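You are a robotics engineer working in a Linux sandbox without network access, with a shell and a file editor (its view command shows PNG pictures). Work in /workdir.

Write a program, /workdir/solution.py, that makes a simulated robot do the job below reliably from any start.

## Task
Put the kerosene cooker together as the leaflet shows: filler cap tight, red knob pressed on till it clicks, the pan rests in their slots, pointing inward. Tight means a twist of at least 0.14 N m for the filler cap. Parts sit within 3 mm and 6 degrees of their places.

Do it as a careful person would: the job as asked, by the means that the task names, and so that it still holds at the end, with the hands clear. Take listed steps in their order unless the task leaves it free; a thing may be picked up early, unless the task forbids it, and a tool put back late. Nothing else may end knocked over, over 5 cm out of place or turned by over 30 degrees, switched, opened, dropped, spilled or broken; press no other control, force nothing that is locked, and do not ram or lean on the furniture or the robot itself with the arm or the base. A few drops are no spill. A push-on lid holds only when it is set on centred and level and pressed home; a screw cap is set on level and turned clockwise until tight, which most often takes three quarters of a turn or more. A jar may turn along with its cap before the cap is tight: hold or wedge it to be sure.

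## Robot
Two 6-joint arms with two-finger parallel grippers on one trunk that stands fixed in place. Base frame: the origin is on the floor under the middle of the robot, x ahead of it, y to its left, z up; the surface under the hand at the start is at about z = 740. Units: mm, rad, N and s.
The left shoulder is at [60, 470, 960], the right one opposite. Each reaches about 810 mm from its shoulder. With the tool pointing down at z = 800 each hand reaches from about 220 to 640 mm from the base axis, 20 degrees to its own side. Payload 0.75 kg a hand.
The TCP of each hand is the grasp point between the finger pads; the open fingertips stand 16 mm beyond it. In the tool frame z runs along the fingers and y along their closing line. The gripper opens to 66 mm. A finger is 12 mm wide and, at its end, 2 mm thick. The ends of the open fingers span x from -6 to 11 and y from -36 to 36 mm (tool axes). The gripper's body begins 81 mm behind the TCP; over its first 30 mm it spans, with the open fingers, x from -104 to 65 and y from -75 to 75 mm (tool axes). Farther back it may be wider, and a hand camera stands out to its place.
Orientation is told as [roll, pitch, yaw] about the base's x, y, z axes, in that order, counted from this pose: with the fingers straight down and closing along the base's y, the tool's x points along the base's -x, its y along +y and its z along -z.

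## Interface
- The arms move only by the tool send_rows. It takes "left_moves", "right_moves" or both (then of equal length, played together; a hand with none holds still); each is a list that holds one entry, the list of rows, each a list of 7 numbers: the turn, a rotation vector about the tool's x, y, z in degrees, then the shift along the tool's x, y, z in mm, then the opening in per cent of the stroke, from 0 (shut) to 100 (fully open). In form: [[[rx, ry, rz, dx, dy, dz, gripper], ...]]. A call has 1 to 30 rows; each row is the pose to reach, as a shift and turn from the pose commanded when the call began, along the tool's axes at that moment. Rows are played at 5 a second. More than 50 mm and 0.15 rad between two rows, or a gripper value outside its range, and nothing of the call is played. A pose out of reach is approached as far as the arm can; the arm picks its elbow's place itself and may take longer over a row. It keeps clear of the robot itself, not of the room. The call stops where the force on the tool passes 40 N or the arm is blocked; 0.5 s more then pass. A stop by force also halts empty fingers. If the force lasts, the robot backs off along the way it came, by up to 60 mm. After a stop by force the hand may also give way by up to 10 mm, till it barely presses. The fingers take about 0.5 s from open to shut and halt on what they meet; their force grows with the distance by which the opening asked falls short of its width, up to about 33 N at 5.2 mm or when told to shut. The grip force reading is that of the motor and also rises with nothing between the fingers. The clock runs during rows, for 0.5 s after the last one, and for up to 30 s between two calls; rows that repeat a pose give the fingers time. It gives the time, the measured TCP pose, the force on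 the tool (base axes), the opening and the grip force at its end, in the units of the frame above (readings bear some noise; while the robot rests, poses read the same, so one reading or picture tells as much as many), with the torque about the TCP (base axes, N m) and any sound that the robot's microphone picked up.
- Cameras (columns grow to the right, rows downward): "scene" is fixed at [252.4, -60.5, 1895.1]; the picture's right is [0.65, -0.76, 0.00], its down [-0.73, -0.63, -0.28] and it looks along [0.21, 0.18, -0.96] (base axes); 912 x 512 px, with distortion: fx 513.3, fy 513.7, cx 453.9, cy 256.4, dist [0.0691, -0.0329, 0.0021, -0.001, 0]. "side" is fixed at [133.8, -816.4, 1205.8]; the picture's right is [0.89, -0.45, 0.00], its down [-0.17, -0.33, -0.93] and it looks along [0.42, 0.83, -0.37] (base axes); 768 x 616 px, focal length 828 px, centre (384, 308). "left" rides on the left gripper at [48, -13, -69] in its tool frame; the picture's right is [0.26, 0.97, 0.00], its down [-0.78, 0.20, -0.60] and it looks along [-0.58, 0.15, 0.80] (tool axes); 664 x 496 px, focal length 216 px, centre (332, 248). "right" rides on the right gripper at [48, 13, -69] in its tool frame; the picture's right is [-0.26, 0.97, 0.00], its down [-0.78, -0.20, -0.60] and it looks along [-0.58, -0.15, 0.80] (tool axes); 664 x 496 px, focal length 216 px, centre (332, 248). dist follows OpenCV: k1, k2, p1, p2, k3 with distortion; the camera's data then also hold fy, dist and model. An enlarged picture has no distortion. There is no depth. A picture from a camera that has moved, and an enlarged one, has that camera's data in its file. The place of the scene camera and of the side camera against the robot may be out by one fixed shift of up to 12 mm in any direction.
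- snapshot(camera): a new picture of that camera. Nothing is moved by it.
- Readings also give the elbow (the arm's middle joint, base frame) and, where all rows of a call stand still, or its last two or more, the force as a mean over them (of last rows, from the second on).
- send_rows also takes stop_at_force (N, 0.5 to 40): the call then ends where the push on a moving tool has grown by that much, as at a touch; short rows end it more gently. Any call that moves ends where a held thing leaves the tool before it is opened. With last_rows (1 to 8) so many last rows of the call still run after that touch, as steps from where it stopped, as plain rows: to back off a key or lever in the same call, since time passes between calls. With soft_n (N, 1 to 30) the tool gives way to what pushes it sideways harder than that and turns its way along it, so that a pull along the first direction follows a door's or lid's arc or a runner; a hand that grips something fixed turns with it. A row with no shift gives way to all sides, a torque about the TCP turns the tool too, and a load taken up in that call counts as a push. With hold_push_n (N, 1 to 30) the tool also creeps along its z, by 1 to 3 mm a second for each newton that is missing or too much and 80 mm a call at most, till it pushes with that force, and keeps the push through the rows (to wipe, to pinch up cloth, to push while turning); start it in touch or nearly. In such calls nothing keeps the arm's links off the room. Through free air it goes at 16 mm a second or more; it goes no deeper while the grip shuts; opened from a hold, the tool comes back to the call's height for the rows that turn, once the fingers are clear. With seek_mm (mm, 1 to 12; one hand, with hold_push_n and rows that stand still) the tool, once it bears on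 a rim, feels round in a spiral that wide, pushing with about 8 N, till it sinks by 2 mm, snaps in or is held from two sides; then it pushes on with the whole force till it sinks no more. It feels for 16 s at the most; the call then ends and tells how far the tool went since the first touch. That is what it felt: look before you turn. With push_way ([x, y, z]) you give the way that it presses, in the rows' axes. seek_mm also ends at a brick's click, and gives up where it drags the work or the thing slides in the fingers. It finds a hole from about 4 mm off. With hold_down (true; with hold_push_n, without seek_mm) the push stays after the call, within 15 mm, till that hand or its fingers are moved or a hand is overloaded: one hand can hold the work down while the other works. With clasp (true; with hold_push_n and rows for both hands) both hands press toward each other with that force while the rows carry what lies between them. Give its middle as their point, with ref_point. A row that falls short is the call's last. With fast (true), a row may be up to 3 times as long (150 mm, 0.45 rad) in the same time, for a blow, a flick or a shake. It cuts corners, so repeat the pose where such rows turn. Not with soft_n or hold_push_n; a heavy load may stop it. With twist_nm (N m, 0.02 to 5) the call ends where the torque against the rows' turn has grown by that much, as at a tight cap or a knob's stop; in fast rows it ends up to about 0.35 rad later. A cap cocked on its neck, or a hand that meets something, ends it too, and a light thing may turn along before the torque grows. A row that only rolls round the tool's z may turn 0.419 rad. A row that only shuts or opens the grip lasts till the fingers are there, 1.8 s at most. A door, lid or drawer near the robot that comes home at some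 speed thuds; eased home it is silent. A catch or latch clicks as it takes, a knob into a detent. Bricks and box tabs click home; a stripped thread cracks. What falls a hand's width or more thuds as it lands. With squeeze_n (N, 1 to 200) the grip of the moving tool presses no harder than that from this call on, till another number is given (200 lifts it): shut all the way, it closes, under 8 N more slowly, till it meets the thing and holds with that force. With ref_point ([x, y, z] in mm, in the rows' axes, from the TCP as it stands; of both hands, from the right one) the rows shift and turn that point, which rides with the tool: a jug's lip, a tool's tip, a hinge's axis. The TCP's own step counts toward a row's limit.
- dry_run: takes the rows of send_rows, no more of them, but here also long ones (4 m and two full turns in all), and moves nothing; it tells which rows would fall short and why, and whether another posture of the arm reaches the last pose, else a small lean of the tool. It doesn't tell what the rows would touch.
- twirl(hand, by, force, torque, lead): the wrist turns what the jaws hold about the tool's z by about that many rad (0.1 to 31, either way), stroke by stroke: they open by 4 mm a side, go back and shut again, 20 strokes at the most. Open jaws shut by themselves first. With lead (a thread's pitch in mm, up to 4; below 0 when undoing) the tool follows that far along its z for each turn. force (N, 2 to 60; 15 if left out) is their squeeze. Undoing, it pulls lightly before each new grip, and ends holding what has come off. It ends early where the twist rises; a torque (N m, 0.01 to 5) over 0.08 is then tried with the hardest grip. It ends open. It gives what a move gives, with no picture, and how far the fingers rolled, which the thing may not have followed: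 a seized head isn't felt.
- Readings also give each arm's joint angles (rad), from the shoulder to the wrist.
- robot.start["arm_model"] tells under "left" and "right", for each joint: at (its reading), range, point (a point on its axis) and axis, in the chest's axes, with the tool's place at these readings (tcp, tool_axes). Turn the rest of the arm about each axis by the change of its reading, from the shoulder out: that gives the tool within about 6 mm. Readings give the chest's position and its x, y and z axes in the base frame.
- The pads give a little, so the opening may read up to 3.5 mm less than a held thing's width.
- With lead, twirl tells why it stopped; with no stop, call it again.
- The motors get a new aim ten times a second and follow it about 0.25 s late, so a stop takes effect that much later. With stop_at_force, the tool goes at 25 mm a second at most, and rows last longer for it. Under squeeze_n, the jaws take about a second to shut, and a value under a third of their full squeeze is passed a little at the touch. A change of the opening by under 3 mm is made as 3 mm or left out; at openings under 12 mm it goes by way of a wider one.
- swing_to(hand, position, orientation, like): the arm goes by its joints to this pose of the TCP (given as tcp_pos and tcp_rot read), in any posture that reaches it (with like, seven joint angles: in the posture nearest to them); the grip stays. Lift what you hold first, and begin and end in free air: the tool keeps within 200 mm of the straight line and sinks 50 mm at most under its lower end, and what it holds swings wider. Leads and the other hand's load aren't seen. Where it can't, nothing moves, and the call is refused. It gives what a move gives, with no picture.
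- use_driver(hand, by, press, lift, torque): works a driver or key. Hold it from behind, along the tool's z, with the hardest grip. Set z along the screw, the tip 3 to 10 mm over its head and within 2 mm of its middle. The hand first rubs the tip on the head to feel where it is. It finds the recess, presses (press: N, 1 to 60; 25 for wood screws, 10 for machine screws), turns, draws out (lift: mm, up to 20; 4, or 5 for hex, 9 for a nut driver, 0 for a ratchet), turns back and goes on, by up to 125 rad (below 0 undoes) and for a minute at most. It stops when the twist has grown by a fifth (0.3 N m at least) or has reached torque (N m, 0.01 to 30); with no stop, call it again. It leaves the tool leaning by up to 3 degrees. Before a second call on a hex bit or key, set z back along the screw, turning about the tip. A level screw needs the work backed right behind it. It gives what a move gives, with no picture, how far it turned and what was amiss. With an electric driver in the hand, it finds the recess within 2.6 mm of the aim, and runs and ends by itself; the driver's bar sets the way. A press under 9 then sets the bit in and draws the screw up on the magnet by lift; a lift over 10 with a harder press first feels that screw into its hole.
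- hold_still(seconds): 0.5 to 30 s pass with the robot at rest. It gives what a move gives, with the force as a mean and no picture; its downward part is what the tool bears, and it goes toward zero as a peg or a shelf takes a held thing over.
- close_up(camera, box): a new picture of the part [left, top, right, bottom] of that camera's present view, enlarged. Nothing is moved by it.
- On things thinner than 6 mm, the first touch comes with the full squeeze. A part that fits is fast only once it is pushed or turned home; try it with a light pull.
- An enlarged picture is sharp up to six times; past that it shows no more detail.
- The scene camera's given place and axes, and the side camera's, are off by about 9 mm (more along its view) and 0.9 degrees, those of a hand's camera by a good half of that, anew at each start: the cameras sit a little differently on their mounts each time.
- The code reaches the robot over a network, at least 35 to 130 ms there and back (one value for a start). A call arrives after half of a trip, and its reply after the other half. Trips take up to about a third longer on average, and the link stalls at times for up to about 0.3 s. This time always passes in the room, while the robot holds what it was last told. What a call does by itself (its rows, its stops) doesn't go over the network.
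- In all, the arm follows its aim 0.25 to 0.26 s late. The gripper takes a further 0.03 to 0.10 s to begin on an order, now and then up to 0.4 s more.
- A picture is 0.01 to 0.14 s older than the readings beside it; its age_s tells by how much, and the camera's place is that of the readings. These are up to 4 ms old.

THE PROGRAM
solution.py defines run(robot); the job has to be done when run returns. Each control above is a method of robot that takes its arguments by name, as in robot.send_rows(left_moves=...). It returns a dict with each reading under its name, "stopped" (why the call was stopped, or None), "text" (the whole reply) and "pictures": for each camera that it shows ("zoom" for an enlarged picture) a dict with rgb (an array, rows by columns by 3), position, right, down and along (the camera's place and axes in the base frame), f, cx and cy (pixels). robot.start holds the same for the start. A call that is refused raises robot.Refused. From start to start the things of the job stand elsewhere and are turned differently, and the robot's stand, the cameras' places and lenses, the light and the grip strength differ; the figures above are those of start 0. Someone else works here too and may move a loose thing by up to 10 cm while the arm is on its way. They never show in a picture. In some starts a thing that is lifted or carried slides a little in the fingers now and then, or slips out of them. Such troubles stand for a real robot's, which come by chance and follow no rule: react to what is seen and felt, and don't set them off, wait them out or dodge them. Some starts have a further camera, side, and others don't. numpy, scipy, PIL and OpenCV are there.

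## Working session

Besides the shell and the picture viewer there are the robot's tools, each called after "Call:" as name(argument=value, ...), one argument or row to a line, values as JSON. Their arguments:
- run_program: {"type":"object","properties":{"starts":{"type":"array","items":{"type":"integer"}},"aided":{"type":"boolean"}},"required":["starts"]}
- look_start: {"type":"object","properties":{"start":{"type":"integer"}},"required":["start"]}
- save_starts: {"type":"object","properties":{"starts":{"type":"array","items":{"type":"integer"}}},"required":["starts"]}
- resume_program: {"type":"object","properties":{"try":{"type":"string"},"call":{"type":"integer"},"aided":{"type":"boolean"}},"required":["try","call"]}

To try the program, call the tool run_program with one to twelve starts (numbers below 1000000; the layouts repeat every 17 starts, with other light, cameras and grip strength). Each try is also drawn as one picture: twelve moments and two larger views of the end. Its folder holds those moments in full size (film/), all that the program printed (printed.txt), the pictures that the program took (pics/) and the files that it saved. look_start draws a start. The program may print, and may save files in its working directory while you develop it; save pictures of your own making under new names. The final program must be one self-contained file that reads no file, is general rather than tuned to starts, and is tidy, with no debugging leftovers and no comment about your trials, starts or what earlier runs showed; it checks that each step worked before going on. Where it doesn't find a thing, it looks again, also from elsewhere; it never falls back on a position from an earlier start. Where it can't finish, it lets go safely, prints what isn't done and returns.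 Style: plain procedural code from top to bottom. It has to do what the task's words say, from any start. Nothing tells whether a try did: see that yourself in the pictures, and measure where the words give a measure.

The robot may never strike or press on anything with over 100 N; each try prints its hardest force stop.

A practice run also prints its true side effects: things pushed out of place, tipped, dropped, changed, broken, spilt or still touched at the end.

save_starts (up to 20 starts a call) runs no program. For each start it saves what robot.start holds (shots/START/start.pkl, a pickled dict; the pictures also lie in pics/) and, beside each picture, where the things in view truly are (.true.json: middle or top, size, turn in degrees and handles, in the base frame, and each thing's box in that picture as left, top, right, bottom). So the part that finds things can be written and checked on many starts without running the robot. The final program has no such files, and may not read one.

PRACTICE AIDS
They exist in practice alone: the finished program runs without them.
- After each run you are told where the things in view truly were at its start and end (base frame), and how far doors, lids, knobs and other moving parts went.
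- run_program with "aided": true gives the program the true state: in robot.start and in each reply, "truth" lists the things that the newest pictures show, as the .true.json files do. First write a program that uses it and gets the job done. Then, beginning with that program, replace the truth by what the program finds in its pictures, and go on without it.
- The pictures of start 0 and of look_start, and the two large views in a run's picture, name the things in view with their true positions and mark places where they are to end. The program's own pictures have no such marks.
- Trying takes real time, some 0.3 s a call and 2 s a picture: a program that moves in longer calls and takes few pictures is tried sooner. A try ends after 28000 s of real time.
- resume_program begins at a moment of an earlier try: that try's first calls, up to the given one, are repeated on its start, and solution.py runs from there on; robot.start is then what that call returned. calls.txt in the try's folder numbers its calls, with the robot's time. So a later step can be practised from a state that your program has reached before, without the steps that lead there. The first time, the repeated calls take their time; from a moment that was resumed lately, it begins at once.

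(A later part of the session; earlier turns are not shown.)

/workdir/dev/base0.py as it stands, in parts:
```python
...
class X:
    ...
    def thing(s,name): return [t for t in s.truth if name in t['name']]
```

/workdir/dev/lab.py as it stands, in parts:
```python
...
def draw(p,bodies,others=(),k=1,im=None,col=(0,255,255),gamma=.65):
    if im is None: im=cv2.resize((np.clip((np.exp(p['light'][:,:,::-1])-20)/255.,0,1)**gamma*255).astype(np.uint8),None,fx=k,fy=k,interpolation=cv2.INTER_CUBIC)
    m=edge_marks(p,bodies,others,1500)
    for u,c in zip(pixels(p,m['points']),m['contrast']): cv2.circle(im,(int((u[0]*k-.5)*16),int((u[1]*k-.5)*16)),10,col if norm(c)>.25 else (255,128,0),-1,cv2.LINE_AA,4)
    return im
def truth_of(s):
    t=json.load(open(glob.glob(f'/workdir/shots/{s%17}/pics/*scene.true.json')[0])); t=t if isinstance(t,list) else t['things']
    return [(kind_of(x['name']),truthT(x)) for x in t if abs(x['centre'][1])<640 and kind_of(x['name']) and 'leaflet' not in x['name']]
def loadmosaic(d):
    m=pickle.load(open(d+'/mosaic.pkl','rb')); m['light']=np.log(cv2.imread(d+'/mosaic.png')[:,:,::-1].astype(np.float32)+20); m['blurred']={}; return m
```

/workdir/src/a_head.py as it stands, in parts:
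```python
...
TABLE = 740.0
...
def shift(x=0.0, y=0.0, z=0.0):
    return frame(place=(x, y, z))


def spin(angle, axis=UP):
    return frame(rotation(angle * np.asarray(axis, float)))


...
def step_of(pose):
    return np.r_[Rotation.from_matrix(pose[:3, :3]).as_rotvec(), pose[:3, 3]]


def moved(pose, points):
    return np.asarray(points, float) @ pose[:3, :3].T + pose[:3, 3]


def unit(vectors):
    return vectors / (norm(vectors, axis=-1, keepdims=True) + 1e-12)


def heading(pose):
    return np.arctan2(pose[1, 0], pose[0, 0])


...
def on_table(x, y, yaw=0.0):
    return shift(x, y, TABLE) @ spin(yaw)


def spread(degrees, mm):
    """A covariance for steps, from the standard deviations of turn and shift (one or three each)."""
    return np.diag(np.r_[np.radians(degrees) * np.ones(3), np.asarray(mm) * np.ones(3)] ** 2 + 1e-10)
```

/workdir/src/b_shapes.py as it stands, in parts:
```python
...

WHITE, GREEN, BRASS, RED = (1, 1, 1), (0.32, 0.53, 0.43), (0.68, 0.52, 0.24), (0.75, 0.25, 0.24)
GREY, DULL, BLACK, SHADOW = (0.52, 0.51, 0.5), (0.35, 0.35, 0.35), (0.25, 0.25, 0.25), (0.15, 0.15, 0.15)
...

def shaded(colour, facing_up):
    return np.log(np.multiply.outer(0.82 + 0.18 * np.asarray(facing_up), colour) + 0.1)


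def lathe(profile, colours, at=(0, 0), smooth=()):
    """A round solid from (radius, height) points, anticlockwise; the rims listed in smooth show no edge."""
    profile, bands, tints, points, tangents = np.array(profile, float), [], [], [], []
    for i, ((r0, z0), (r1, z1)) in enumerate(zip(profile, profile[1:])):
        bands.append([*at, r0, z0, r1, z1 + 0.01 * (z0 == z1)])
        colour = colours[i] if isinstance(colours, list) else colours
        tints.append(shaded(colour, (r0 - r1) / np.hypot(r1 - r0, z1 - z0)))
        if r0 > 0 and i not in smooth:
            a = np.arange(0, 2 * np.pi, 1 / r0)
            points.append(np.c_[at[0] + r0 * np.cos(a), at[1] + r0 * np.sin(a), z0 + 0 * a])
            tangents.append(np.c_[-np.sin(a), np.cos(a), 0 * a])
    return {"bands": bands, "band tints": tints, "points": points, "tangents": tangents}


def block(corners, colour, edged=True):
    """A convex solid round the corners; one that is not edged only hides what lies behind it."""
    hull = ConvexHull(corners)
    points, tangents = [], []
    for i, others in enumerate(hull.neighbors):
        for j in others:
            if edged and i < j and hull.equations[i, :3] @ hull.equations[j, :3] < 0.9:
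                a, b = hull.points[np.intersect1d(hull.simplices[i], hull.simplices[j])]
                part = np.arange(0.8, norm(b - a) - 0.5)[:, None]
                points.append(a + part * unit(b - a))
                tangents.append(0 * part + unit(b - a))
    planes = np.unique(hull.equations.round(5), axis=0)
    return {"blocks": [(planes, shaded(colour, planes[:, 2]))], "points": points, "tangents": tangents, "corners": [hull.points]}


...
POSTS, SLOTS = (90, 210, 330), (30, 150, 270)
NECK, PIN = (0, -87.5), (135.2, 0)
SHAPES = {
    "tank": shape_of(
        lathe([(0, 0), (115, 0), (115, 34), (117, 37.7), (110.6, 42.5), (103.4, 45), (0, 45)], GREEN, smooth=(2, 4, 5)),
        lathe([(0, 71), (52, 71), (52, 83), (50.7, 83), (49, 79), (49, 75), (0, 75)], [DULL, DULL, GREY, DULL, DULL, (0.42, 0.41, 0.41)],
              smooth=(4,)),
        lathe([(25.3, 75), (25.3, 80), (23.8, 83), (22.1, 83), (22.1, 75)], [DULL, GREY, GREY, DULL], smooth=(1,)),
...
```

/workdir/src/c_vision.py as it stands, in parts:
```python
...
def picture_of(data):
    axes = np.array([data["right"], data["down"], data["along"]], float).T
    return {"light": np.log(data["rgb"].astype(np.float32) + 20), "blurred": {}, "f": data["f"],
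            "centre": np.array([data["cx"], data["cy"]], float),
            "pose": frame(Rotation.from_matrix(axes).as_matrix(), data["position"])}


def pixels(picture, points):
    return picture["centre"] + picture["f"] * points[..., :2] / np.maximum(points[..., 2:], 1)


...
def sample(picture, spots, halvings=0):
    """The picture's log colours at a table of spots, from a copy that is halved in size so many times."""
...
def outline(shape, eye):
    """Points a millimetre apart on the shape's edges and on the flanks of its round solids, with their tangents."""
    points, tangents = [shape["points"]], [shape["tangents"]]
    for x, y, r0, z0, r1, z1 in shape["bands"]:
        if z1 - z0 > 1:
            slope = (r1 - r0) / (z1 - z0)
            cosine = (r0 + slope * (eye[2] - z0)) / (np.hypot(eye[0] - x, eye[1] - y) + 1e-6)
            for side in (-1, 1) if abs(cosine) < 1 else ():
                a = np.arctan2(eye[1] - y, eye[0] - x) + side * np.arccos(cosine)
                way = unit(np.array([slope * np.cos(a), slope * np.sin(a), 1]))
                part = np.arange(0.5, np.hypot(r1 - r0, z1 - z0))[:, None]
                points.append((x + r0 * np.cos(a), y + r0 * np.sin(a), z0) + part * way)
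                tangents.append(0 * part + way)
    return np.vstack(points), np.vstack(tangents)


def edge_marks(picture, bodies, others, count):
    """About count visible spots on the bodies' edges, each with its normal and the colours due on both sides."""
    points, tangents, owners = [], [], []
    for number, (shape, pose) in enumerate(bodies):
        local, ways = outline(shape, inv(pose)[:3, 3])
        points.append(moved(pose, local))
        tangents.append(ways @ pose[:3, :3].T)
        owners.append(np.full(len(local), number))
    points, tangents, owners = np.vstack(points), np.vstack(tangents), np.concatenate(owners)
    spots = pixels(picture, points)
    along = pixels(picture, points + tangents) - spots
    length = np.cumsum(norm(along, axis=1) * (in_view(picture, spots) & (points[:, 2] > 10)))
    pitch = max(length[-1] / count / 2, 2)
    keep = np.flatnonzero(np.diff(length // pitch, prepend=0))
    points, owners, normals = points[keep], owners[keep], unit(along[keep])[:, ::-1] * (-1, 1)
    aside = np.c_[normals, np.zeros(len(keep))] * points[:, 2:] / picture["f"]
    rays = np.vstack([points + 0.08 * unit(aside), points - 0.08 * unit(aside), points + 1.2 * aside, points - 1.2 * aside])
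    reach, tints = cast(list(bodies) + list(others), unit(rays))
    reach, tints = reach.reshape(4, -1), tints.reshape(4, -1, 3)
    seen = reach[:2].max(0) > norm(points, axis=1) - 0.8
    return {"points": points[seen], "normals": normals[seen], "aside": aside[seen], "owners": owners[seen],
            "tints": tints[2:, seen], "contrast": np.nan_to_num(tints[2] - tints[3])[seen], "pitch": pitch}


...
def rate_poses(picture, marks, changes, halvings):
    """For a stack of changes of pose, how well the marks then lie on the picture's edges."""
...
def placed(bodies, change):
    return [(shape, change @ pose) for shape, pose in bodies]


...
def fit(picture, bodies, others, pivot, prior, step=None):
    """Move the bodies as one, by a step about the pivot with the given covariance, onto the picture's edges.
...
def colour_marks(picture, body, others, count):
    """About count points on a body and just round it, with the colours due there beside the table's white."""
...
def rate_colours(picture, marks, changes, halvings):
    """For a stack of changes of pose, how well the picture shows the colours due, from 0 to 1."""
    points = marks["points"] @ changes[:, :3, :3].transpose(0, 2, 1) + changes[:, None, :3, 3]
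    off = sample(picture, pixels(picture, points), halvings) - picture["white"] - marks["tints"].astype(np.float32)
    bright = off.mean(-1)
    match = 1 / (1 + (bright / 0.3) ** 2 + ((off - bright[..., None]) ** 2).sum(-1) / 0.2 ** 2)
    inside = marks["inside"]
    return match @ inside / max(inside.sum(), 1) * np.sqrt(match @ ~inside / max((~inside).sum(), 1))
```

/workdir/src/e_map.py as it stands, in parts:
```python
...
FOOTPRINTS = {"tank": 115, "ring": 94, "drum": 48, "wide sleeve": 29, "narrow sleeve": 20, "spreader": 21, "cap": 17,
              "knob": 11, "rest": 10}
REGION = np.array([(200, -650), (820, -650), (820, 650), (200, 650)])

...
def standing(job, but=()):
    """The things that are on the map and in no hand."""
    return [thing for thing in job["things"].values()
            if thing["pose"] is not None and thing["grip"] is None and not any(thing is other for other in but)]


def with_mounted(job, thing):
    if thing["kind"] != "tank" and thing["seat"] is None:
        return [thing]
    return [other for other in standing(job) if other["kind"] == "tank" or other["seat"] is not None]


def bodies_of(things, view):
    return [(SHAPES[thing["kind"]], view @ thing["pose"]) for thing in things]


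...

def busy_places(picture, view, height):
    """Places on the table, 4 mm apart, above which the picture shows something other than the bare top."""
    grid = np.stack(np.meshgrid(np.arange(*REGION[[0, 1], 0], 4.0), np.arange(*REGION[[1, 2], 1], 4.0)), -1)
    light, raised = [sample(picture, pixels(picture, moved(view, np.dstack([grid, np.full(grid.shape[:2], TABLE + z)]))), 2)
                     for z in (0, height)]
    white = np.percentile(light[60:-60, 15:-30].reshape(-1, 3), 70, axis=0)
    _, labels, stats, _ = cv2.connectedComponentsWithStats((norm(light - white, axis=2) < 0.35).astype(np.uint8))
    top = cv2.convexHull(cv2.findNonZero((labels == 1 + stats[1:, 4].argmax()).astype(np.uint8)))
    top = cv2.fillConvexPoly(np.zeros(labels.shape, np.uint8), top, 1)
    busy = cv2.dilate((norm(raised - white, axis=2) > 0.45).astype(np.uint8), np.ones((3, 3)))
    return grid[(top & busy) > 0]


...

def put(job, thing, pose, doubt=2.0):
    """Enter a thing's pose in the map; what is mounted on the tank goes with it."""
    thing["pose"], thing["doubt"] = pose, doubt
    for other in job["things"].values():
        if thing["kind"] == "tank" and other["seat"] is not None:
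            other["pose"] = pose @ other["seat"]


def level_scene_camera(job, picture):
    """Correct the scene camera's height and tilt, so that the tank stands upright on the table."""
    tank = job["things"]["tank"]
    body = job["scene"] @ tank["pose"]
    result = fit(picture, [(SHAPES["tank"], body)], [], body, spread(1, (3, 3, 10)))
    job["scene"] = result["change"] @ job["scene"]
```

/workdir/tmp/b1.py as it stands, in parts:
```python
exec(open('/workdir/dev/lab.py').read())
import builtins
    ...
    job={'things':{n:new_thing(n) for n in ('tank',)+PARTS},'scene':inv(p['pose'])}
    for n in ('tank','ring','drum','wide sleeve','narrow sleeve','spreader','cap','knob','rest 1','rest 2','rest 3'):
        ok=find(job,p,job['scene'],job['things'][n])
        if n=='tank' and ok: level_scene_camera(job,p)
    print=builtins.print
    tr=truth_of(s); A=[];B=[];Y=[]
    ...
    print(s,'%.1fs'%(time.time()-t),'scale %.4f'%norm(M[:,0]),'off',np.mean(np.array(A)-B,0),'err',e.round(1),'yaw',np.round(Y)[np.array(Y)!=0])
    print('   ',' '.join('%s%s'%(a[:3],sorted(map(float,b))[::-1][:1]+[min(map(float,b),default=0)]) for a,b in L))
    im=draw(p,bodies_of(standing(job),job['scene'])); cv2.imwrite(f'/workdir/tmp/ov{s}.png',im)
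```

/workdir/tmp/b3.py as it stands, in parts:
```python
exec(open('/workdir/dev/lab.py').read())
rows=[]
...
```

View /workdir/tmp/m.png

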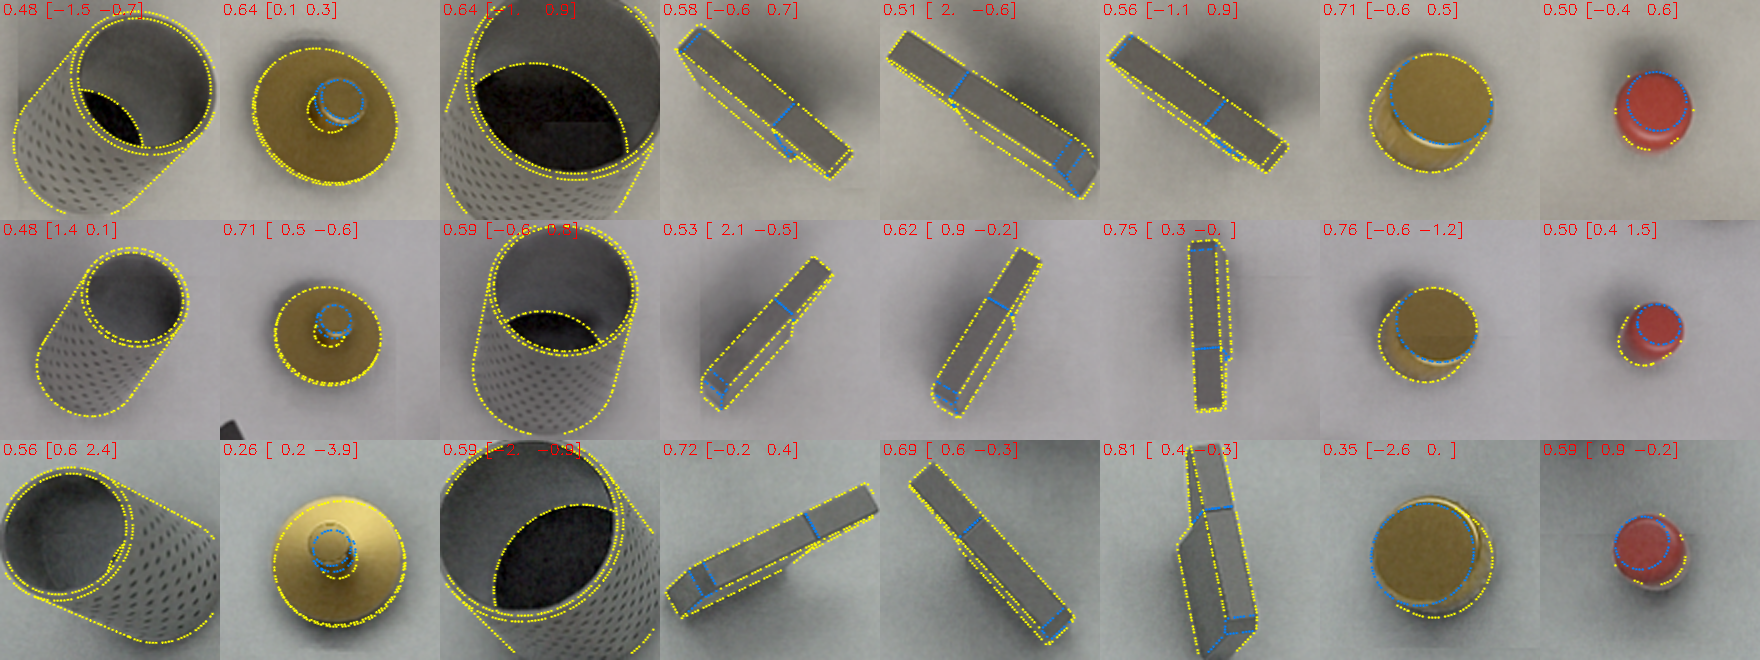

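```bash
cd /workdir && python3 - <<'EOF'
import re
b=open('src/b_shapes.py').read()
b=b.replace('''def shaded(colour, facing_up):
    return np.log(np.multiply.outer(0.82 + 0.18 * np.asarray(facing_up), colour) + 0.1)
''','''def tint_of(colours):
    """Log colours, in which hue counts twice as much as brightness."""
    logs = np.log(colours + 0.1)
    return 2 * logs - logs.mean(-1, keepdims=True)


def shaded(colour, facing_up):
    return tint_of(np.multiply.outer(0.86 + 0.14 * np.asarray(facing_up), colour))
''')
b=b.replace('''    """A round solid from (radius, height) points, anticlockwise; the rims listed in smooth show no edge."""''','''    """A round solid from (radius, height) points, anticlockwise; the rims listed in smooth show only as outlines."""''')
b=b.replace('''        if r0 > 0 and i not in smooth:''','''        if r0 > 0:''')
b=b.replace('''tangents.append(np.c_[-np.sin(a), np.cos(a), 0 * a])''','''tangents.append(np.c_[-np.sin(a), np.cos(a), 0 * a, 0 * a + (i not in smooth)])''')
b=b.replace('''tangents.append(0 * part + unit(b - a))''','''tangents.append(0 * part + np.r_[unit(b - a), 1])''')
b=b.replace('RED = (1, 1, 1), (0.32, 0.53, 0.43), (0.68, 0.52, 0.24), (0.75, 0.25, 0.24)','RED = (1, 1, 1), (0.32, 0.53, 0.43), (0.66, 0.51, 0.25), (0.85, 0.3, 0.28)')
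open('src/b_shapes.py','w').write(b)
c=open('src/c_vision.py').read()
c=c.replace('np.log(data["rgb"].astype(np.float32) + 20)','tint_of(data["rgb"].astype(np.float32) / 180)')
c=c.replace('''on the flanks of its round solids, with their tangents."""''','''on the flanks of its round solids.

    With each comes its tangent, and a fourth number that is 0 where the edge is smooth.
    """''')
c=c.replace('tangents.append(0 * part + way)','tangents.append(0 * part + np.r_[way, 1])')
c=c.replace('''        tangents.append(ways @ pose[:3, :3].T)''','''        tangents.append(np.c_[ways[:, :3] @ pose[:3, :3].T, ways[:, 3]])''')
c=c.replace('pixels(picture, points + tangents) - spots','pixels(picture, points + tangents[:, :3]) - spots')
c=c.replace('''    seen = reach[:2].max(0) > norm(points, axis=1) - 0.8
''','''    seen = reach[:2].max(0) > norm(points, axis=1) + np.where(tangents[keep, 3], -0.8, 2)
''')
open('src/c_vision.py','w').write(c)
l=open('dev/lab.py').read()
l=l.replace("(np.clip((np.exp(p['light'][:,:,::-1])-20)/255.,0,1)**gamma*255)","((rgb_of(p)[:,:,::-1]/255.)**gamma*255)")
l=l.replace("m['light']=np.log(cv2.imread(d+'/mosaic.png')[:,:,::-1].astype(np.float32)+20)","m['light']=tint_of(cv2.imread(d+'/mosaic.png')[:,:,::-1].astype(np.float32)/180)")
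l+="def rgb_of(p): L=p['light']; return np.clip((np.exp((L+L.mean(-1,keepdims=True))/2)-.1)*180,0,255)\n"
open('dev/lab.py','w').write(l)

e=open('src/e_map.py').read()
i=e.index('def busy_places'); j=e.index('def put(')
e=e[:i]+'''def table_places(picture, view):
    """Places on the table top, 4 mm apart; also notes the top's colour in the picture."""
    grid = np.stack(np.meshgrid(np.arange(*REGION[[0, 1], 0], 4.0), np.arange(*REGION[[1, 2], 1], 4.0)), -1)
    light = sample(picture, pixels(picture, moved(view, np.dstack([grid, np.full(grid.shape[:2], TABLE)]))), 2)
    picture["white"] = np.percentile(light[60:-60, 15:-30].reshape(-1, 3), 55, axis=0)
    _, labels, stats, _ = cv2.connectedComponentsWithStats((norm(light - picture["white"], axis=2) < 0.4).astype(np.uint8))
    top = cv2.convexHull(cv2.findNonZero((labels == 1 + stats[1:, 4].argmax()).astype(np.uint8)))
    return grid[cv2.fillConvexPoly(np.zeros(labels.shape, np.uint8), top, 1) > 0]


def candidates(picture, view, shape, stances, places):
    """The best few poses for a shape by its colours, tried at every place in every stance."""
    found, cells = [], np.unique(places // 160, axis=0, return_inverse=True)[1].ravel()
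    for cell in np.unique(cells):
        here = places[cells == cell]
        middle = here.mean(0)
        changes = np.tile(np.eye(4), (len(here), 1, 1))
        changes[:, :3, 3] = (here - middle) @ view[:3, :2].T
        for stance in stances:
            rates = rate_colours(picture, colour_marks(picture, (shape, view @ on_table(*middle) @ stance), [], 150), changes, 1)
            found += [(rates[i], on_table(*here[i]) @ stance) for i in np.argsort(-rates)[:3]]
    best = []
    for rate, pose in sorted(found, key=lambda item: -item[0]):
        if len(best) < 6 and rate > 0.25 and all(norm(step_of(inv(other) @ pose) * (25, 25, 25, 1, 1, 1)) > 15 for other in best):
            best.append(pose)
    return best


def best_turn(picture, view, shape, pose, others):
    """The turn about its own axis at which a shape with a round outline fits best."""
    pose = inv(view) @ fit(picture, [(shape, view @ pose)], others, view @ pose, spread(0, (4, 4, 6)))["change"] @ view @ pose
    turned = [view @ pose @ spin(angle) for angle in np.radians(np.arange(0, 360, 4))]
    rates = [rate_poses(picture, edge_marks(picture, [(shape, each)], [], 300), np.eye(4)[None], 2)[0] for each in turned]
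    return inv(view) @ turned[int(np.argmax(rates))]


def judge(picture, view, things, others, prior):
    """Fit things that stand together to the picture; gives how sure their place is, and the first one's new pose."""
    bodies = bodies_of(things, view)
    result = fit(picture, bodies, others, view @ shift(*moved(things[0]["pose"], bodies[0][0]["middle"])), prior)
    bodies = placed(bodies, result["change"])
    colours = rate_colours(picture, colour_marks(picture, bodies[0], bodies[1:] + others, 600), np.eye(4)[None], 1)[0]
    return colours * result["score"] * min(result["length"].sum() / 60, 1), inv(view) @ bodies[0][1]


def find(job, picture, thing):
    """Search the whole table for a thing, among the places that no other thing takes up; gives whether it was found."""
    kind, shape, view = thing["kind"], SHAPES[thing["kind"]], job["scene"]
    group = with_mounted(job, thing) if thing["pose"] is not None else [thing]
    known, places = standing(job, but=group), table_places(picture, view)
    for other in known:
        places = places[norm(places - other["pose"][:2, 3], axis=1) > FOOTPRINTS[other["kind"]] + FOOTPRINTS[kind] - 5]
    probes = np.c_[places + (70 * (kind == "ring"), 0), np.full(len(places), TABLE + 0.8 * shape["middle"][2])]
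    places = places[norm(sample(picture, pixels(picture, moved(view, probes))[:, None], 2)[:, 0] - picture["white"], axis=1) > 0.35]
    turns = 24 if kind == "rest" else 1
    stances = [spin(2 * np.pi * i / turns) for i in range(turns)]
    others, tried = bodies_of(known, view), []
    for pose in candidates(picture, view, shape, stances, places)[:1 if kind in ("tank", "ring") else 6]:
        if kind in ("tank", "ring"):
            pose = best_turn(picture, view, shape, pose, others)
        trial = [dict(other, pose=pose if other["seat"] is None else pose @ other["seat"]) for other in group]
        prior = spread(1, (3, 3, 10)) if thing["pose"] is None and kind == "tank" else spread(0, 0)
        tried.append(judge(picture, view, trial, others, prior + spread((0, 0, 6 * (kind in TURNS)), (3, 3, 0))))
    print(thing["name"], [round(t[0], 2) for t in tried])  # DEBUG
    score, pose = max(tried, key=lambda item: item[0], default=(0, None))
    if score > 0.2:
        if thing["pose"] is None and kind == "tank":
            level = on_table(*pose[:2, 3], heading(pose))
            job["scene"], pose = view @ pose @ inv(level), level
        put(job, thing, pose)
    return score > 0.2


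'''+e[j:e.index('def level_scene_camera')]
e=e.replace('REGION = np','TURNS = ("tank", "ring", "rest")\nREGION = np')
open('src/e_map.py','w').write(e)
t=open('tmp/b1.py').read()
t=t.replace("ok=find(job,p,job['scene'],job['things'][n])","ok=find(job,p,job['things'][n])").replace("        if n=='tank' and ok: level_scene_camera(job,p)\n","")
t=t.replace("sorted(map(float,b))[::-1][:1]+[min(map(float,b),default=0)]","sorted(map(float,b))[::-1][:(1 if a in('tank','ring') else 4 if a=='rest 3' else 2)]")
open('tmp/b1.py','w').write(t)
EOF
(python3 tmp/b1.py 0 1 2 3 4 5 > tmp/o1.txt & python3 tmp/b1.py 6 7 8 9 10 11 > tmp/o2.txt; wait); cat tmp/o1.txt tmp/o2.txt
```

```text
Traceback (most recent call last):
  File "/workdir/tmp/b1.py", line 8, in <module>
    ok=find(job,p,job['things'][n])
  File "/workdir/src/e_map.py", line 105, in find
    places = places[norm(sample(picture, pixels(picture, moved(view, probes))[:, None], 2)[:, 0] - picture["white"], axis=1) > 0.35]
                         ~~~~~~^^^^^^^^^^^^^^^^^^^^^^^^^^^^^^^^^^^^^^^^^^^^^^^^^^^^^^^^^^^
  File "/workdir/src/c_vision.py", line 28, in sample
    return cv2.remap(picture["blurred"][halvings], spots, None, cv2.INTER_LINEAR, borderMode=cv2.BORDER_REPLICATE)
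           ~~~~~~~~~^^^^^^^^^^^^^^^^^^^^^^^^^^^^^^^^^^^^^^^^^^^^^^^^^^^^^^^^^^^^^^^^^^^^^^^^^^^^^^^^^^^^^^^^^^^^^^
cv2.error: OpenCV(4.12.0) /io/opencv/modules/imgproc/src/imgwarp.cpp:1713: error: (-215:Assertion failed) dst.cols < SHRT_MAX && dst.rows < SHRT_MAX && src.cols < SHRT_MAX && src.rows < SHRT_MAX in function 'remap'

Traceback (most recent call last):
  File "/workdir/tmp/b1.py", line 8, in <module>
    ok=find(job,p,job['things'][n])
  File "/workdir/src/e_map.py", line 105, in find
    places = places[norm(sample(picture, pixels(picture, moved(view, probes))[:, None], 2)[:, 0] - picture["white"], axis=1) > 0.35]
                         ~~~~~~^^^^^^^^^^^^^^^^^^^^^^^^^^^^^^^^^^^^^^^^^^^^^^^^^^^^^^^^^^^
  File "/workdir/src/c_vision.py", line 28, in sample
    return cv2.remap(picture["blurred"][halvings], spots, None, cv2.INTER_LINEAR, borderMode=cv2.BORDER_REPLICATE)
           ~~~~~~~~~^^^^^^^^^^^^^^^^^^^^^^^^^^^^^^^^^^^^^^^^^^^^^^^^^^^^^^^^^^^^^^^^^^^^^^^^^^^^^^^^^^^^^^^^^^^^^^
cv2.error: OpenCV(4.12.0) /io/opencv/modules/imgproc/src/imgwarp.cpp:1713: error: (-215:Assertion failed) dst.cols < SHRT_MAX && dst.rows < SHRT_MAX && src.cols < SHRT_MAX && src.rows < SHRT_MAX in function 'remap'
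```

```bash
cd /workdir && python3 - <<'EOF'
e=open('src/e_map.py').read()
i=e.index('def table_places'); j=e.index('def candidates')
e=e[:i]+'''def busy_places(picture, view, probe):
    """Places on the table, 4 mm apart, from which the probe points at something other than the bare top."""
    grid = np.stack(np.meshgrid(np.arange(*REGION[[0, 1], 0], 4.0), np.arange(*REGION[[1, 2], 1], 4.0), TABLE), -1)[:, :, 0]
    light, probed = [sample(picture, pixels(picture, moved(view, grid + offset)), 2) for offset in (0, probe)]
    picture["white"] = np.percentile(light[60:-60, 15:-30].reshape(-1, 3), 55, axis=0)
    _, labels, stats, _ = cv2.connectedComponentsWithStats((norm(light - picture["white"], axis=2) < 0.4).astype(np.uint8))
    top = cv2.convexHull(cv2.findNonZero((labels == 1 + stats[1:, 4].argmax()).astype(np.uint8)))
    top = cv2.fillConvexPoly(np.zeros(labels.shape, np.uint8), top, 1) > 0
    return grid[top & (norm(probed - picture["white"], axis=2) > 0.35), :2]


'''+e[j:]
e=e.replace("standing(job, but=group), table_places(picture, view)","standing(job, but=group), busy_places(picture, view, (70 * (kind == \"ring\"), 0, 0.8 * shape[\"middle\"][2]))")
e=''.join(l for l in e.splitlines(True) if 'probes' not in l)
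open('src/e_map.py','w').write(e)
EOF
(python3 tmp/b1.py 0 1 2 3 4 5 > tmp/o1.txt & python3 tmp/b1.py 6 7 8 9 10 11 > tmp/o2.txt; wait); cat tmp/o1.txt tmp/o2.txt
```

```text
0 10.3s scale 1.0001 off [ 2.89 -2.52] err [0.7 0.6 0.6 0.7 0.5 0.7 0.9 1.3 0.6 0.7 1. ] yaw [ 0. -0.  1.  0. -0.]
    tan[0.38] rin[0.35] dru[0.31, 0.04] wid[0.2, 0.09] nar[0.25, 0.06] spr[0.49, 0.11] cap[0.26] kno[0.24] res[0.63, 0.49] res[0.49, 0.48] res[0.49, 0.41, 0.29, 0.28]
1 10.4s scale 1.0000 off [3.81 3.93] err [1.1 1.8 0.5 0.4 1.2 1.7 0.5 0.2 0.4 0.3] yaw [-1.  4. -0. -1.  1.]
    tan[0.33] rin[0.39] dru[0.27, 0.04] wid[0.29, 0.06] nar[0.4, 0.05] spr[0.31, 0.1] cap[0.2] kno[0.2] res[0.44, 0.44] res[0.44, 0.38] res[0.43, 0.29, 0.13, 0.11]
2 8.7s scale 1.0027 off [-10.33  -3.45] err [1.2 0.6 0.6 0.4 0.2 0.8 0.8 0.3 0.4 0.7] yaw [-0. -0. -1. -1. -0.]
    tan[0.47] rin[0.51] dru[0.17, 0.03] wid[0.33, 0.07] nar[0.22, 0.05] spr[0.45, 0.1] cap[0.24] kno[0.25] res[0.52, 0.5] res[0.51, 0.5] res[0.49, 0.44, 0.29, 0.27]
3 9.1s scale 1.0020 off [-0.07 18.96] err [0.8 0.8 0.3 0.9 0.9 3.1 1.  1.6 1.1] yaw [ 0.  0.  1. -0.  0.]
    tan[0.45] rin[0.48] dru[0.23, 0.05] wid[0.25, 0.07] nar[0.19, 0.06] spr[0.58, 0.12] cap[0.31] kno[0.19] res[0.52, 0.46] res[0.46, 0.27] res[0.47, 0.27, 0.23, 0.22]
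4 9.0s scale 1.0014 off [-1.01  8.94] err [1.5 1.1 1.1 0.5 0.6 0.8 2.2 1.8 0.4 1. ] yaw [0. 1. 1. 1. 1.]
    tan[0.42] rin[0.5] dru[0.24, 0.05] wid[0.31, 0.07] nar[0.33, 0.05] spr[0.31, 0.16] cap[0.38] kno[0.16] res[0.39, 0.34] res[0.39, 0.34] res[0.34, 0.13, 0.13, 0.12]
5 13.4s scale 1.0009 off [-19.5  -11.91] err [0.7 0.6 0.9 0.5 0.6 0.6 1.4 1.1 0.7 0.7 0.7] yaw [0. 1. 0. 1. 0.]
    tan[0.45] rin[0.51] dru[0.25, 0.03] wid[0.26, 0.26] nar[0.36, 0.06] spr[0.42, 0.12] cap[0.38] kno[0.26] res[0.65, 0.64] res[0.64, 0.6] res[0.6, 0.42, 0.35, 0.26]
6 13.1s scale 1.0012 off [  2.77 -22.9 ] err [1.  0.4 1.3 0.3 0.7 0.6 1.5 0.7 0.8 0.4] yaw [0. 0. 0. 0. 1.]
    tan[0.43] rin[0.51] dru[0.18, 0.07] wid[0.42, 0.09] nar[0.39, 0.05] spr[0.37, 0.15] cap[0.41] kno[0.21] res[0.54, 0.52] res[0.52, 0.44] res[0.44, 0.32, 0.23, 0.21]
7 8.6s scale 1.0024 off [9.29 3.74] err [1.1 0.2 0.2 0.9 1.3 1.2 1.6 0.9 0.5 0.4] yaw [ 0.  0.  1. -0. -0.]
    tan[0.43] rin[0.54] dru[0.25, 0.03] wid[0.35, 0.09] nar[0.45, 0.06] spr[0.41, 0.12] cap[0.33] kno[0.2] res[0.54, 0.48] res[0.48, 0.48] res[0.48, 0.3, 0.29, 0.22]
8 10.9s scale 1.0015 off [-3.11 -3.37] err [1.5 0.3 0.6 0.7 0.5 1.  1.2 0.2 0.9 0.6] yaw [-0. -1.  1.  0.  0.]
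    tan[0.4] rin[0.5] dru[0.3, 0.04] wid[0.38, 0.07] nar[0.37, 0.08] spr[0.39, 0.36] cap[0.37, 0.29] kno[0.18] res[0.62, 0.49] res[0.49, 0.4] res[0.48, 0.39, 0.29, 0.28]
9 18.3s scale 0.9997 off [-16.31  17.96] err [1.1 0.7 0.2 0.6 0.7 0.9 0.7 0.6 0.7] yaw [-0. -1. -2. -0.  0.]
    tan[0.42] rin[0.52] dru[0.19, 0.05] wid[0.4, 0.1] nar[0.49, 0.05] spr[0.36, 0.35] cap[0.29] kno[0.18] res[0.62, 0.58] res[0.58, 0.36] res[0.37, 0.27, 0.26, 0.23]
10 10.8s scale 1.0020 off [ -2.24 -13.32] err [1.  0.9 0.7 0.7 0.1 1.  1.4 0.8 0.8 0.7] yaw [   1.   -0.    0. -178.    0.]
    tan[0.42] rin[0.53] dru[0.24, 0.04] wid[0.32, 0.31] nar[0.31, 0.07] spr[0.41, 0.14] cap[0.34] kno[0.19] res[0.65, 0.53] res[0.53, 0.52] res[0.49, 0.35, 0.28, 0.21]
11 10.7s scale 1.0010 off [-11.89  -2.26] err [1.2 1.5 1.  0.3 1.5 1.7 0.7 1.4 0.4] yaw [-0. -0. -1. -0. -0.]
    tan[0.34] rin[0.47] dru[0.25, 0.25] wid[0.38, 0.09] nar[0.39, 0.05] spr[0.13, 0.12] cap[0.2, 0.07] kno[0.16] res[0.63, 0.55] res[0.62, 0.55] res[0.55, 0.47, 0.4, 0.23]
```

```bash
cd /workdir && sed -i 's|match = 1 / (1 + (bright / 0.3) \*\* 2 + ((off - bright\[..., None\]) \*\* 2).sum(-1) / 0.2 \*\* 2)|match = 1 / (1 + (bright / 0.35) ** 2 + ((off - bright[..., None]) ** 2).sum(-1) / 0.4 ** 2)|' src/c_vision.py && sed -i 's/score > 0.2/score > 0.15/g' src/e_map.py && sed -i "s/'spreader','cap','knob'/'cap','spreader','knob'/" tmp/b1.py && (python3 tmp/b1.py 0 1 2 3 4 5 > tmp/o1.txt & python3 tmp/b1.py 6 7 8 9 10 11 > tmp/o2.txt; wait); cat tmp/o1.txt tmp/o2.txt
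```

```text
0 12.7s scale 1.0001 off [ 2.91 -2.52] err [0.7 0.6 0.5 0.7 0.6 0.7 0.9 1.4 0.7 1.  0.7] yaw [ 0. -0.  1. -0.  0.]
    tan[0.45] rin[0.41] dru[0.33, 0.05] wid[0.23, 0.12] nar[0.28, 0.1] cap[0.34, 0.27] spr[0.65] kno[0.41] res[0.66, 0.52] res[0.52, 0.52] res[0.52, 0.49, 0.44, 0.3]
1 11.1s scale 1.0005 off [3.64 4.2 ] err [0.9 0.8 0.7 0.3 0.1 1.1 1.9 0.5 0.4 0.4 0.2] yaw [-1. -2. -1.  1.  1.]
    tan[0.42] rin[0.46] dru[0.35, 0.05] wid[0.36, 0.33] nar[0.45, 0.06] cap[0.31, 0.31] spr[0.39] kno[0.27] res[0.48, 0.46] res[0.47, 0.45] res[0.48, 0.45, 0.35, 0.15]
2 8.9s scale 1.0021 off [-10.86  -3.59] err [1.1 0.2 0.8 0.5 0.2 1.  1.1 0.7 0.3 0.4 0.7] yaw [-0. -0. -1. -1. -0.]
    tan[0.54] rin[0.55] dru[0.21, 0.07] wid[0.37, 0.12] nar[0.26, 0.09] cap[0.35, 0.24] spr[0.56] kno[0.33] res[0.55, 0.53] res[0.53, 0.53] res[0.53, 0.52, 0.48, 0.29]
3 8.3s scale 1.0019 off [-0.19 18.89] err [1.  0.6 1.1 1.1 0.2 0.8 1.2 3.3 1.  1.5 1. ] yaw [ 0.  0.  1. -0.  0.]
    tan[0.51] rin[0.53] dru[0.27, 0.06] wid[0.29, 0.09] nar[0.22, 0.13] cap[0.42, 0.21] spr[0.71] kno[0.28] res[0.55, 0.49] res[0.49, 0.29] res[0.51, 0.29, 0.25, 0.24]
4 9.3s scale 1.0018 off [-0.83  8.63] err [1.3 1.  0.8 1.1 0.6 1.2 1.  2.3 1.7 1.2 2.1] yaw [ 0.  2.  1.  1. -5.]
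    tan[0.49] rin[0.52] dru[0.28, 0.07] wid[0.35, 0.09] nar[0.36, 0.1] cap[0.48, 0.25] spr[0.39, 0.05] kno[0.26] res[0.42, 0.37] res[0.37, 0.18] res[0.26, 0.24, 0.14, 0.13]
5 9.0s scale 1.0008 off [-19.49 -11.93] err [0.7 0.6 0.9 0.5 0.6 0.7 1.4 1.1 0.7 0.7 0.7] yaw [0. 1. 0. 1. 0.]
    tan[0.53] rin[0.56] dru[0.29, 0.05] wid[0.3, 0.13] nar[0.41, 0.1] cap[0.46, 0.27] spr[0.54] kno[0.34] res[0.69, 0.68] res[0.68, 0.64] res[0.64, 0.45, 0.28, 0.24]
6 12.1s scale 1.0009 off [  2.84 -22.96] err [1.  0.4 1.4 0.2 0.7 0.6 0.8 1.5 0.7 0.8 0.4] yaw [0. 0. 0. 0. 1.]
    tan[0.51] rin[0.56] dru[0.22, 0.08] wid[0.45, 0.1] nar[0.43, 0.1] cap[0.51, 0.26] spr[0.47] kno[0.28] res[0.57, 0.55] res[0.55, 0.46] res[0.47, 0.33, 0.29, 0.26]
7 8.3s scale 1.0024 off [9.22 3.9 ] err [1.1 0.2 0.4 0.3 0.9 1.3 1.3 1.5 1.  0.5 0.4] yaw [ 0.  0.  1. -0. -0.]
    tan[0.49] rin[0.59] dru[0.29, 0.04] wid[0.38, 0.09] nar[0.48, 0.08] cap[0.42, 0.24] spr[0.51, 0.42] kno[0.29] res[0.57, 0.52] res[0.52, 0.51] res[0.51, 0.31, 0.31, 0.08]
8 9.9s scale 1.0007 off [-3.25 -3.14] err [1.7 0.2 0.9 0.5 0.7 0.4 1.1 0.4 1.4 1.5 1. ] yaw [-0.  0.  1.  0. -0.]
    tan[0.47] rin[0.56] dru[0.37, 0.05] wid[0.41, 0.09] nar[0.41, 0.11] cap[0.45, 0.36] spr[0.48, 0.44] kno[0.28] res[0.66, 0.52] res[0.52, 0.43] res[0.43, 0.31, 0.15, 0.1]
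9 11.8s scale 1.0000 off [-16.52  18.09] err [1.2 0.8 0.4 0.2 0.2 0.4 1.2 0.8 0.8 0.7 0.6] yaw [-0. -1. -2. -0.  0.]
    tan[0.5] rin[0.57] dru[0.23, 0.06] wid[0.43, 0.12] nar[0.52, 0.07] cap[0.37, 0.32] spr[0.45, 0.45] kno[0.28] res[0.65, 0.62] res[0.62, 0.39] res[0.39, 0.34, 0.3, 0.29]
10 8.5s scale 1.0029 off [ -2.17 -13.27] err [1.  0.7 1.3 0.8 0.9 0.3 0.8 1.6 1.  0.7 0.9] yaw [   1.   -0.    0. -178.    2.]
    tan[0.49] rin[0.58] dru[0.29, 0.05] wid[0.35, 0.34] nar[0.34, 0.1] cap[0.42, 0.24] spr[0.53] kno[0.29] res[0.68, 0.56] res[0.57, 0.56] res[0.54, 0.52, 0.37, 0.3]
11 9.4s scale 1.0004 off [-12.2   -2.35] err [0.7 1.7 2.4 1.3 1.  0.8 1.2 1.4 0.6 0.2 0.5] yaw [-0. -0. -1. -0. -0.]
    tan[0.43] rin[0.51] dru[0.31, 0.06] wid[0.42, 0.1] nar[0.42, 0.1] cap[0.26, 0.1] spr[0.17] kno[0.24] res[0.64, 0.58] res[0.58, 0.51] res[0.51, 0.44, 0.43, 0.39]
```

```bash
cd /workdir && cat > tmp/b4.py <<'EOF'
exec(open('/workdir/dev/lab.py').read())
S={'L':np.array([60,470]),'R':np.array([60,-470])}
W=330;H=430; im=np.full((3*H,6*W,3),255,np.uint8)
for s in range(17):
    tr=truth_of(s); T=[t for k,t in tr if k=='tank'][0]
    d=lambda p:'%3d/%3d'%(norm(p[:2]-S['R']),norm(p[:2]-S['L']))
    print(s,'tank',T[:2,3].round(),'%4.0f'%np.degrees(heading(T)),'axis',d(T[:3,3]),'neck',d(moved(T,(*NECK,0))),'pin',d(moved(T,(*PIN,0))),' '.join('%s %d'%(k[:3],norm(t[:2,3]-S['L' if k in('ring','rest') else 'R'])) for k,t in tr if k!='tank'))
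    ox,oy=(s%6)*W,(s//6)*H; k=.33
    P=lambda p:(int(ox+W/2-p[1]*k),int(oy+H-60-(p[0]-60)*k*1))
    sub=im
    for h in S: cv2.ellipse(im,P(S[h]),(int(590*k),)*2,0,180 if h=='R' else 270,270 if h=='R' else 360,(200,200,255),1)
    cv2.line(im,P((230,480)),P((230,-480)),(0,0,0)); cv2.putText(im,str(s),(ox+10,oy+120),0,.8,(0,0,0))
    for kd,t in tr:
        if kd=='rest': cv2.line(im,P(moved(t,(-31,0,0))),P(moved(t,(31,0,0))),(90,90,90),3); cv2.circle(im,P(moved(t,(-31,0,0))),3,(255,0,0),-1); continue
        cv2.circle(im,P(t[:3,3]),int(FOOTPRINTS[kd]*k),{'cap':(0,160,220),'knob':(0,0,255),'spreader':(0,100,140),'tank':(0,150,0)}.get(kd,(60,60,60)),-1 if kd in('cap','knob','spreader') else 1)
    cv2.line(im,P(T[:3,3]),P(moved(T,(146,0,0))),(0,0,255),2); cv2.circle(im,P(moved(T,(*NECK,0))),4,(0,160,220),-1)
    for a in POSTS: cv2.circle(im,P(moved(T@spin(np.radians(a)),(95,0,0))),3,(0,0,0),-1)
cv2.imwrite('/workdir/tmp/m.png',np.vstack([im[r*H+90:r*H+H-80] for r in range(3)]))
EOF
python3 tmp/b4.py
```

```text
0 tank [529. 137.]  -13 axis 767/574 neck 688/613 pin 832/701 nar 374 spr 710 wid 596 dru 692 rin 508 res 317 res 471 res 380 cap 583 kno 452
1 tank [434. -10.]  180 axis 592/608 neck 662/541 pin 518/535 nar 406 spr 493 wid 663 dru 641 rin 536 res 390 res 378 res 381 cap 499 kno 382
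2 tank [591. -66.]  -99 axis 667/754 neck 610/685 pin 577/841 nar 419 spr 499 wid 534 dru 599 rin 555 res 536 res 411 res 419 cap 356 kno 609
3 tank [482. -44.]  -79 axis 599/665 neck 529/628 pin 535/786 nar 366 spr 325 wid 416 dru 463 rin 571 res 382 res 404 res 483 cap 615 kno 667
4 tank [472.  82.]  -90 axis 688/566 neck 639/506 pin 585/666 nar 346 spr 399 wid 459 dru 575 rin 502 res 390 res 350 res 317 cap 573 kno 416
5 tank [545.  37.]  -85 axis 701/649 neck 638/593 pin 620/753 nar 380 spr 532 wid 543 dru 632 rin 452 res 580 res 391 res 297 cap 414 kno 532
6 tank [420. -96.]   88 axis 519/671 neck 581/724 pin 626/565 nar 731 spr 605 wid 506 dru 467 rin 516 res 374 res 495 res 298 cap 316 kno 570
7 tank [486. -53.]  -89 axis 596/673 neck 536/623 pin 512/784 nar 728 spr 593 wid 418 dru 437 rin 560 res 476 res 438 res 317 cap 509 kno 356
8 tank [ 479. -121.] -179 axis 545/724 neck 604/654 pin 448/657 nar 389 spr 521 wid 667 dru 498 rin 577 res 491 res 375 res 295 cap 353 kno 305
9 tank [512.  18.]  180 axis 665/639 neck 732/581 pin 582/552 nar 400 spr 265 wid 502 dru 448 rin 448 res 277 res 618 res 363 cap 368 kno 331
10 tank [535. -53.]    6 axis 632/705 neck 585/778 pin 746/793 nar 422 spr 336 wid 635 dru 522 rin 556 res 368 res 381 res 320 cap 424 kno 295
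11 tank [437.  -2.]  -90 axis 601/603 neck 550/553 pin 503/714 nar 495 spr 375 wid 424 dru 641 rin 529 res 396 res 739 res 339 cap 535 kno 501
12 tank [479.  26.]  -99 axis 649/610 neck 609/543 pin 538/701 nar 328 spr 301 wid 395 dru 561 rin 547 res 377 res 542 res 349 cap 442 kno 596
13 tank [417. 149.]   79 axis 714/480 neck 747/557 pin 843/426 nar 493 spr 639 wid 554 dru 637 rin 500 res 658 res 560 res 256 cap 393 kno 471
14 tank [436. -26.] -180 axis 582/622 neck 651/555 pin 505/551 nar 249 spr 486 wid 327 dru 478 rin 493 res 262 res 329 res 359 cap 335 kno 697
15 tank [422. -18.]  -88 axis 579/607 neck 526/562 pin 485/722 nar 350 spr 274 wid 663 dru 465 rin 533 res 424 res 424 res 279 cap 355 kno 603
16 tank [565. -36.]    7 axis 665/714 neck 621/785 pin 781/804 nar 598 spr 493 wid 405 dru 525 rin 542 res 498 res 486 res 445 cap 509 kno 325
```

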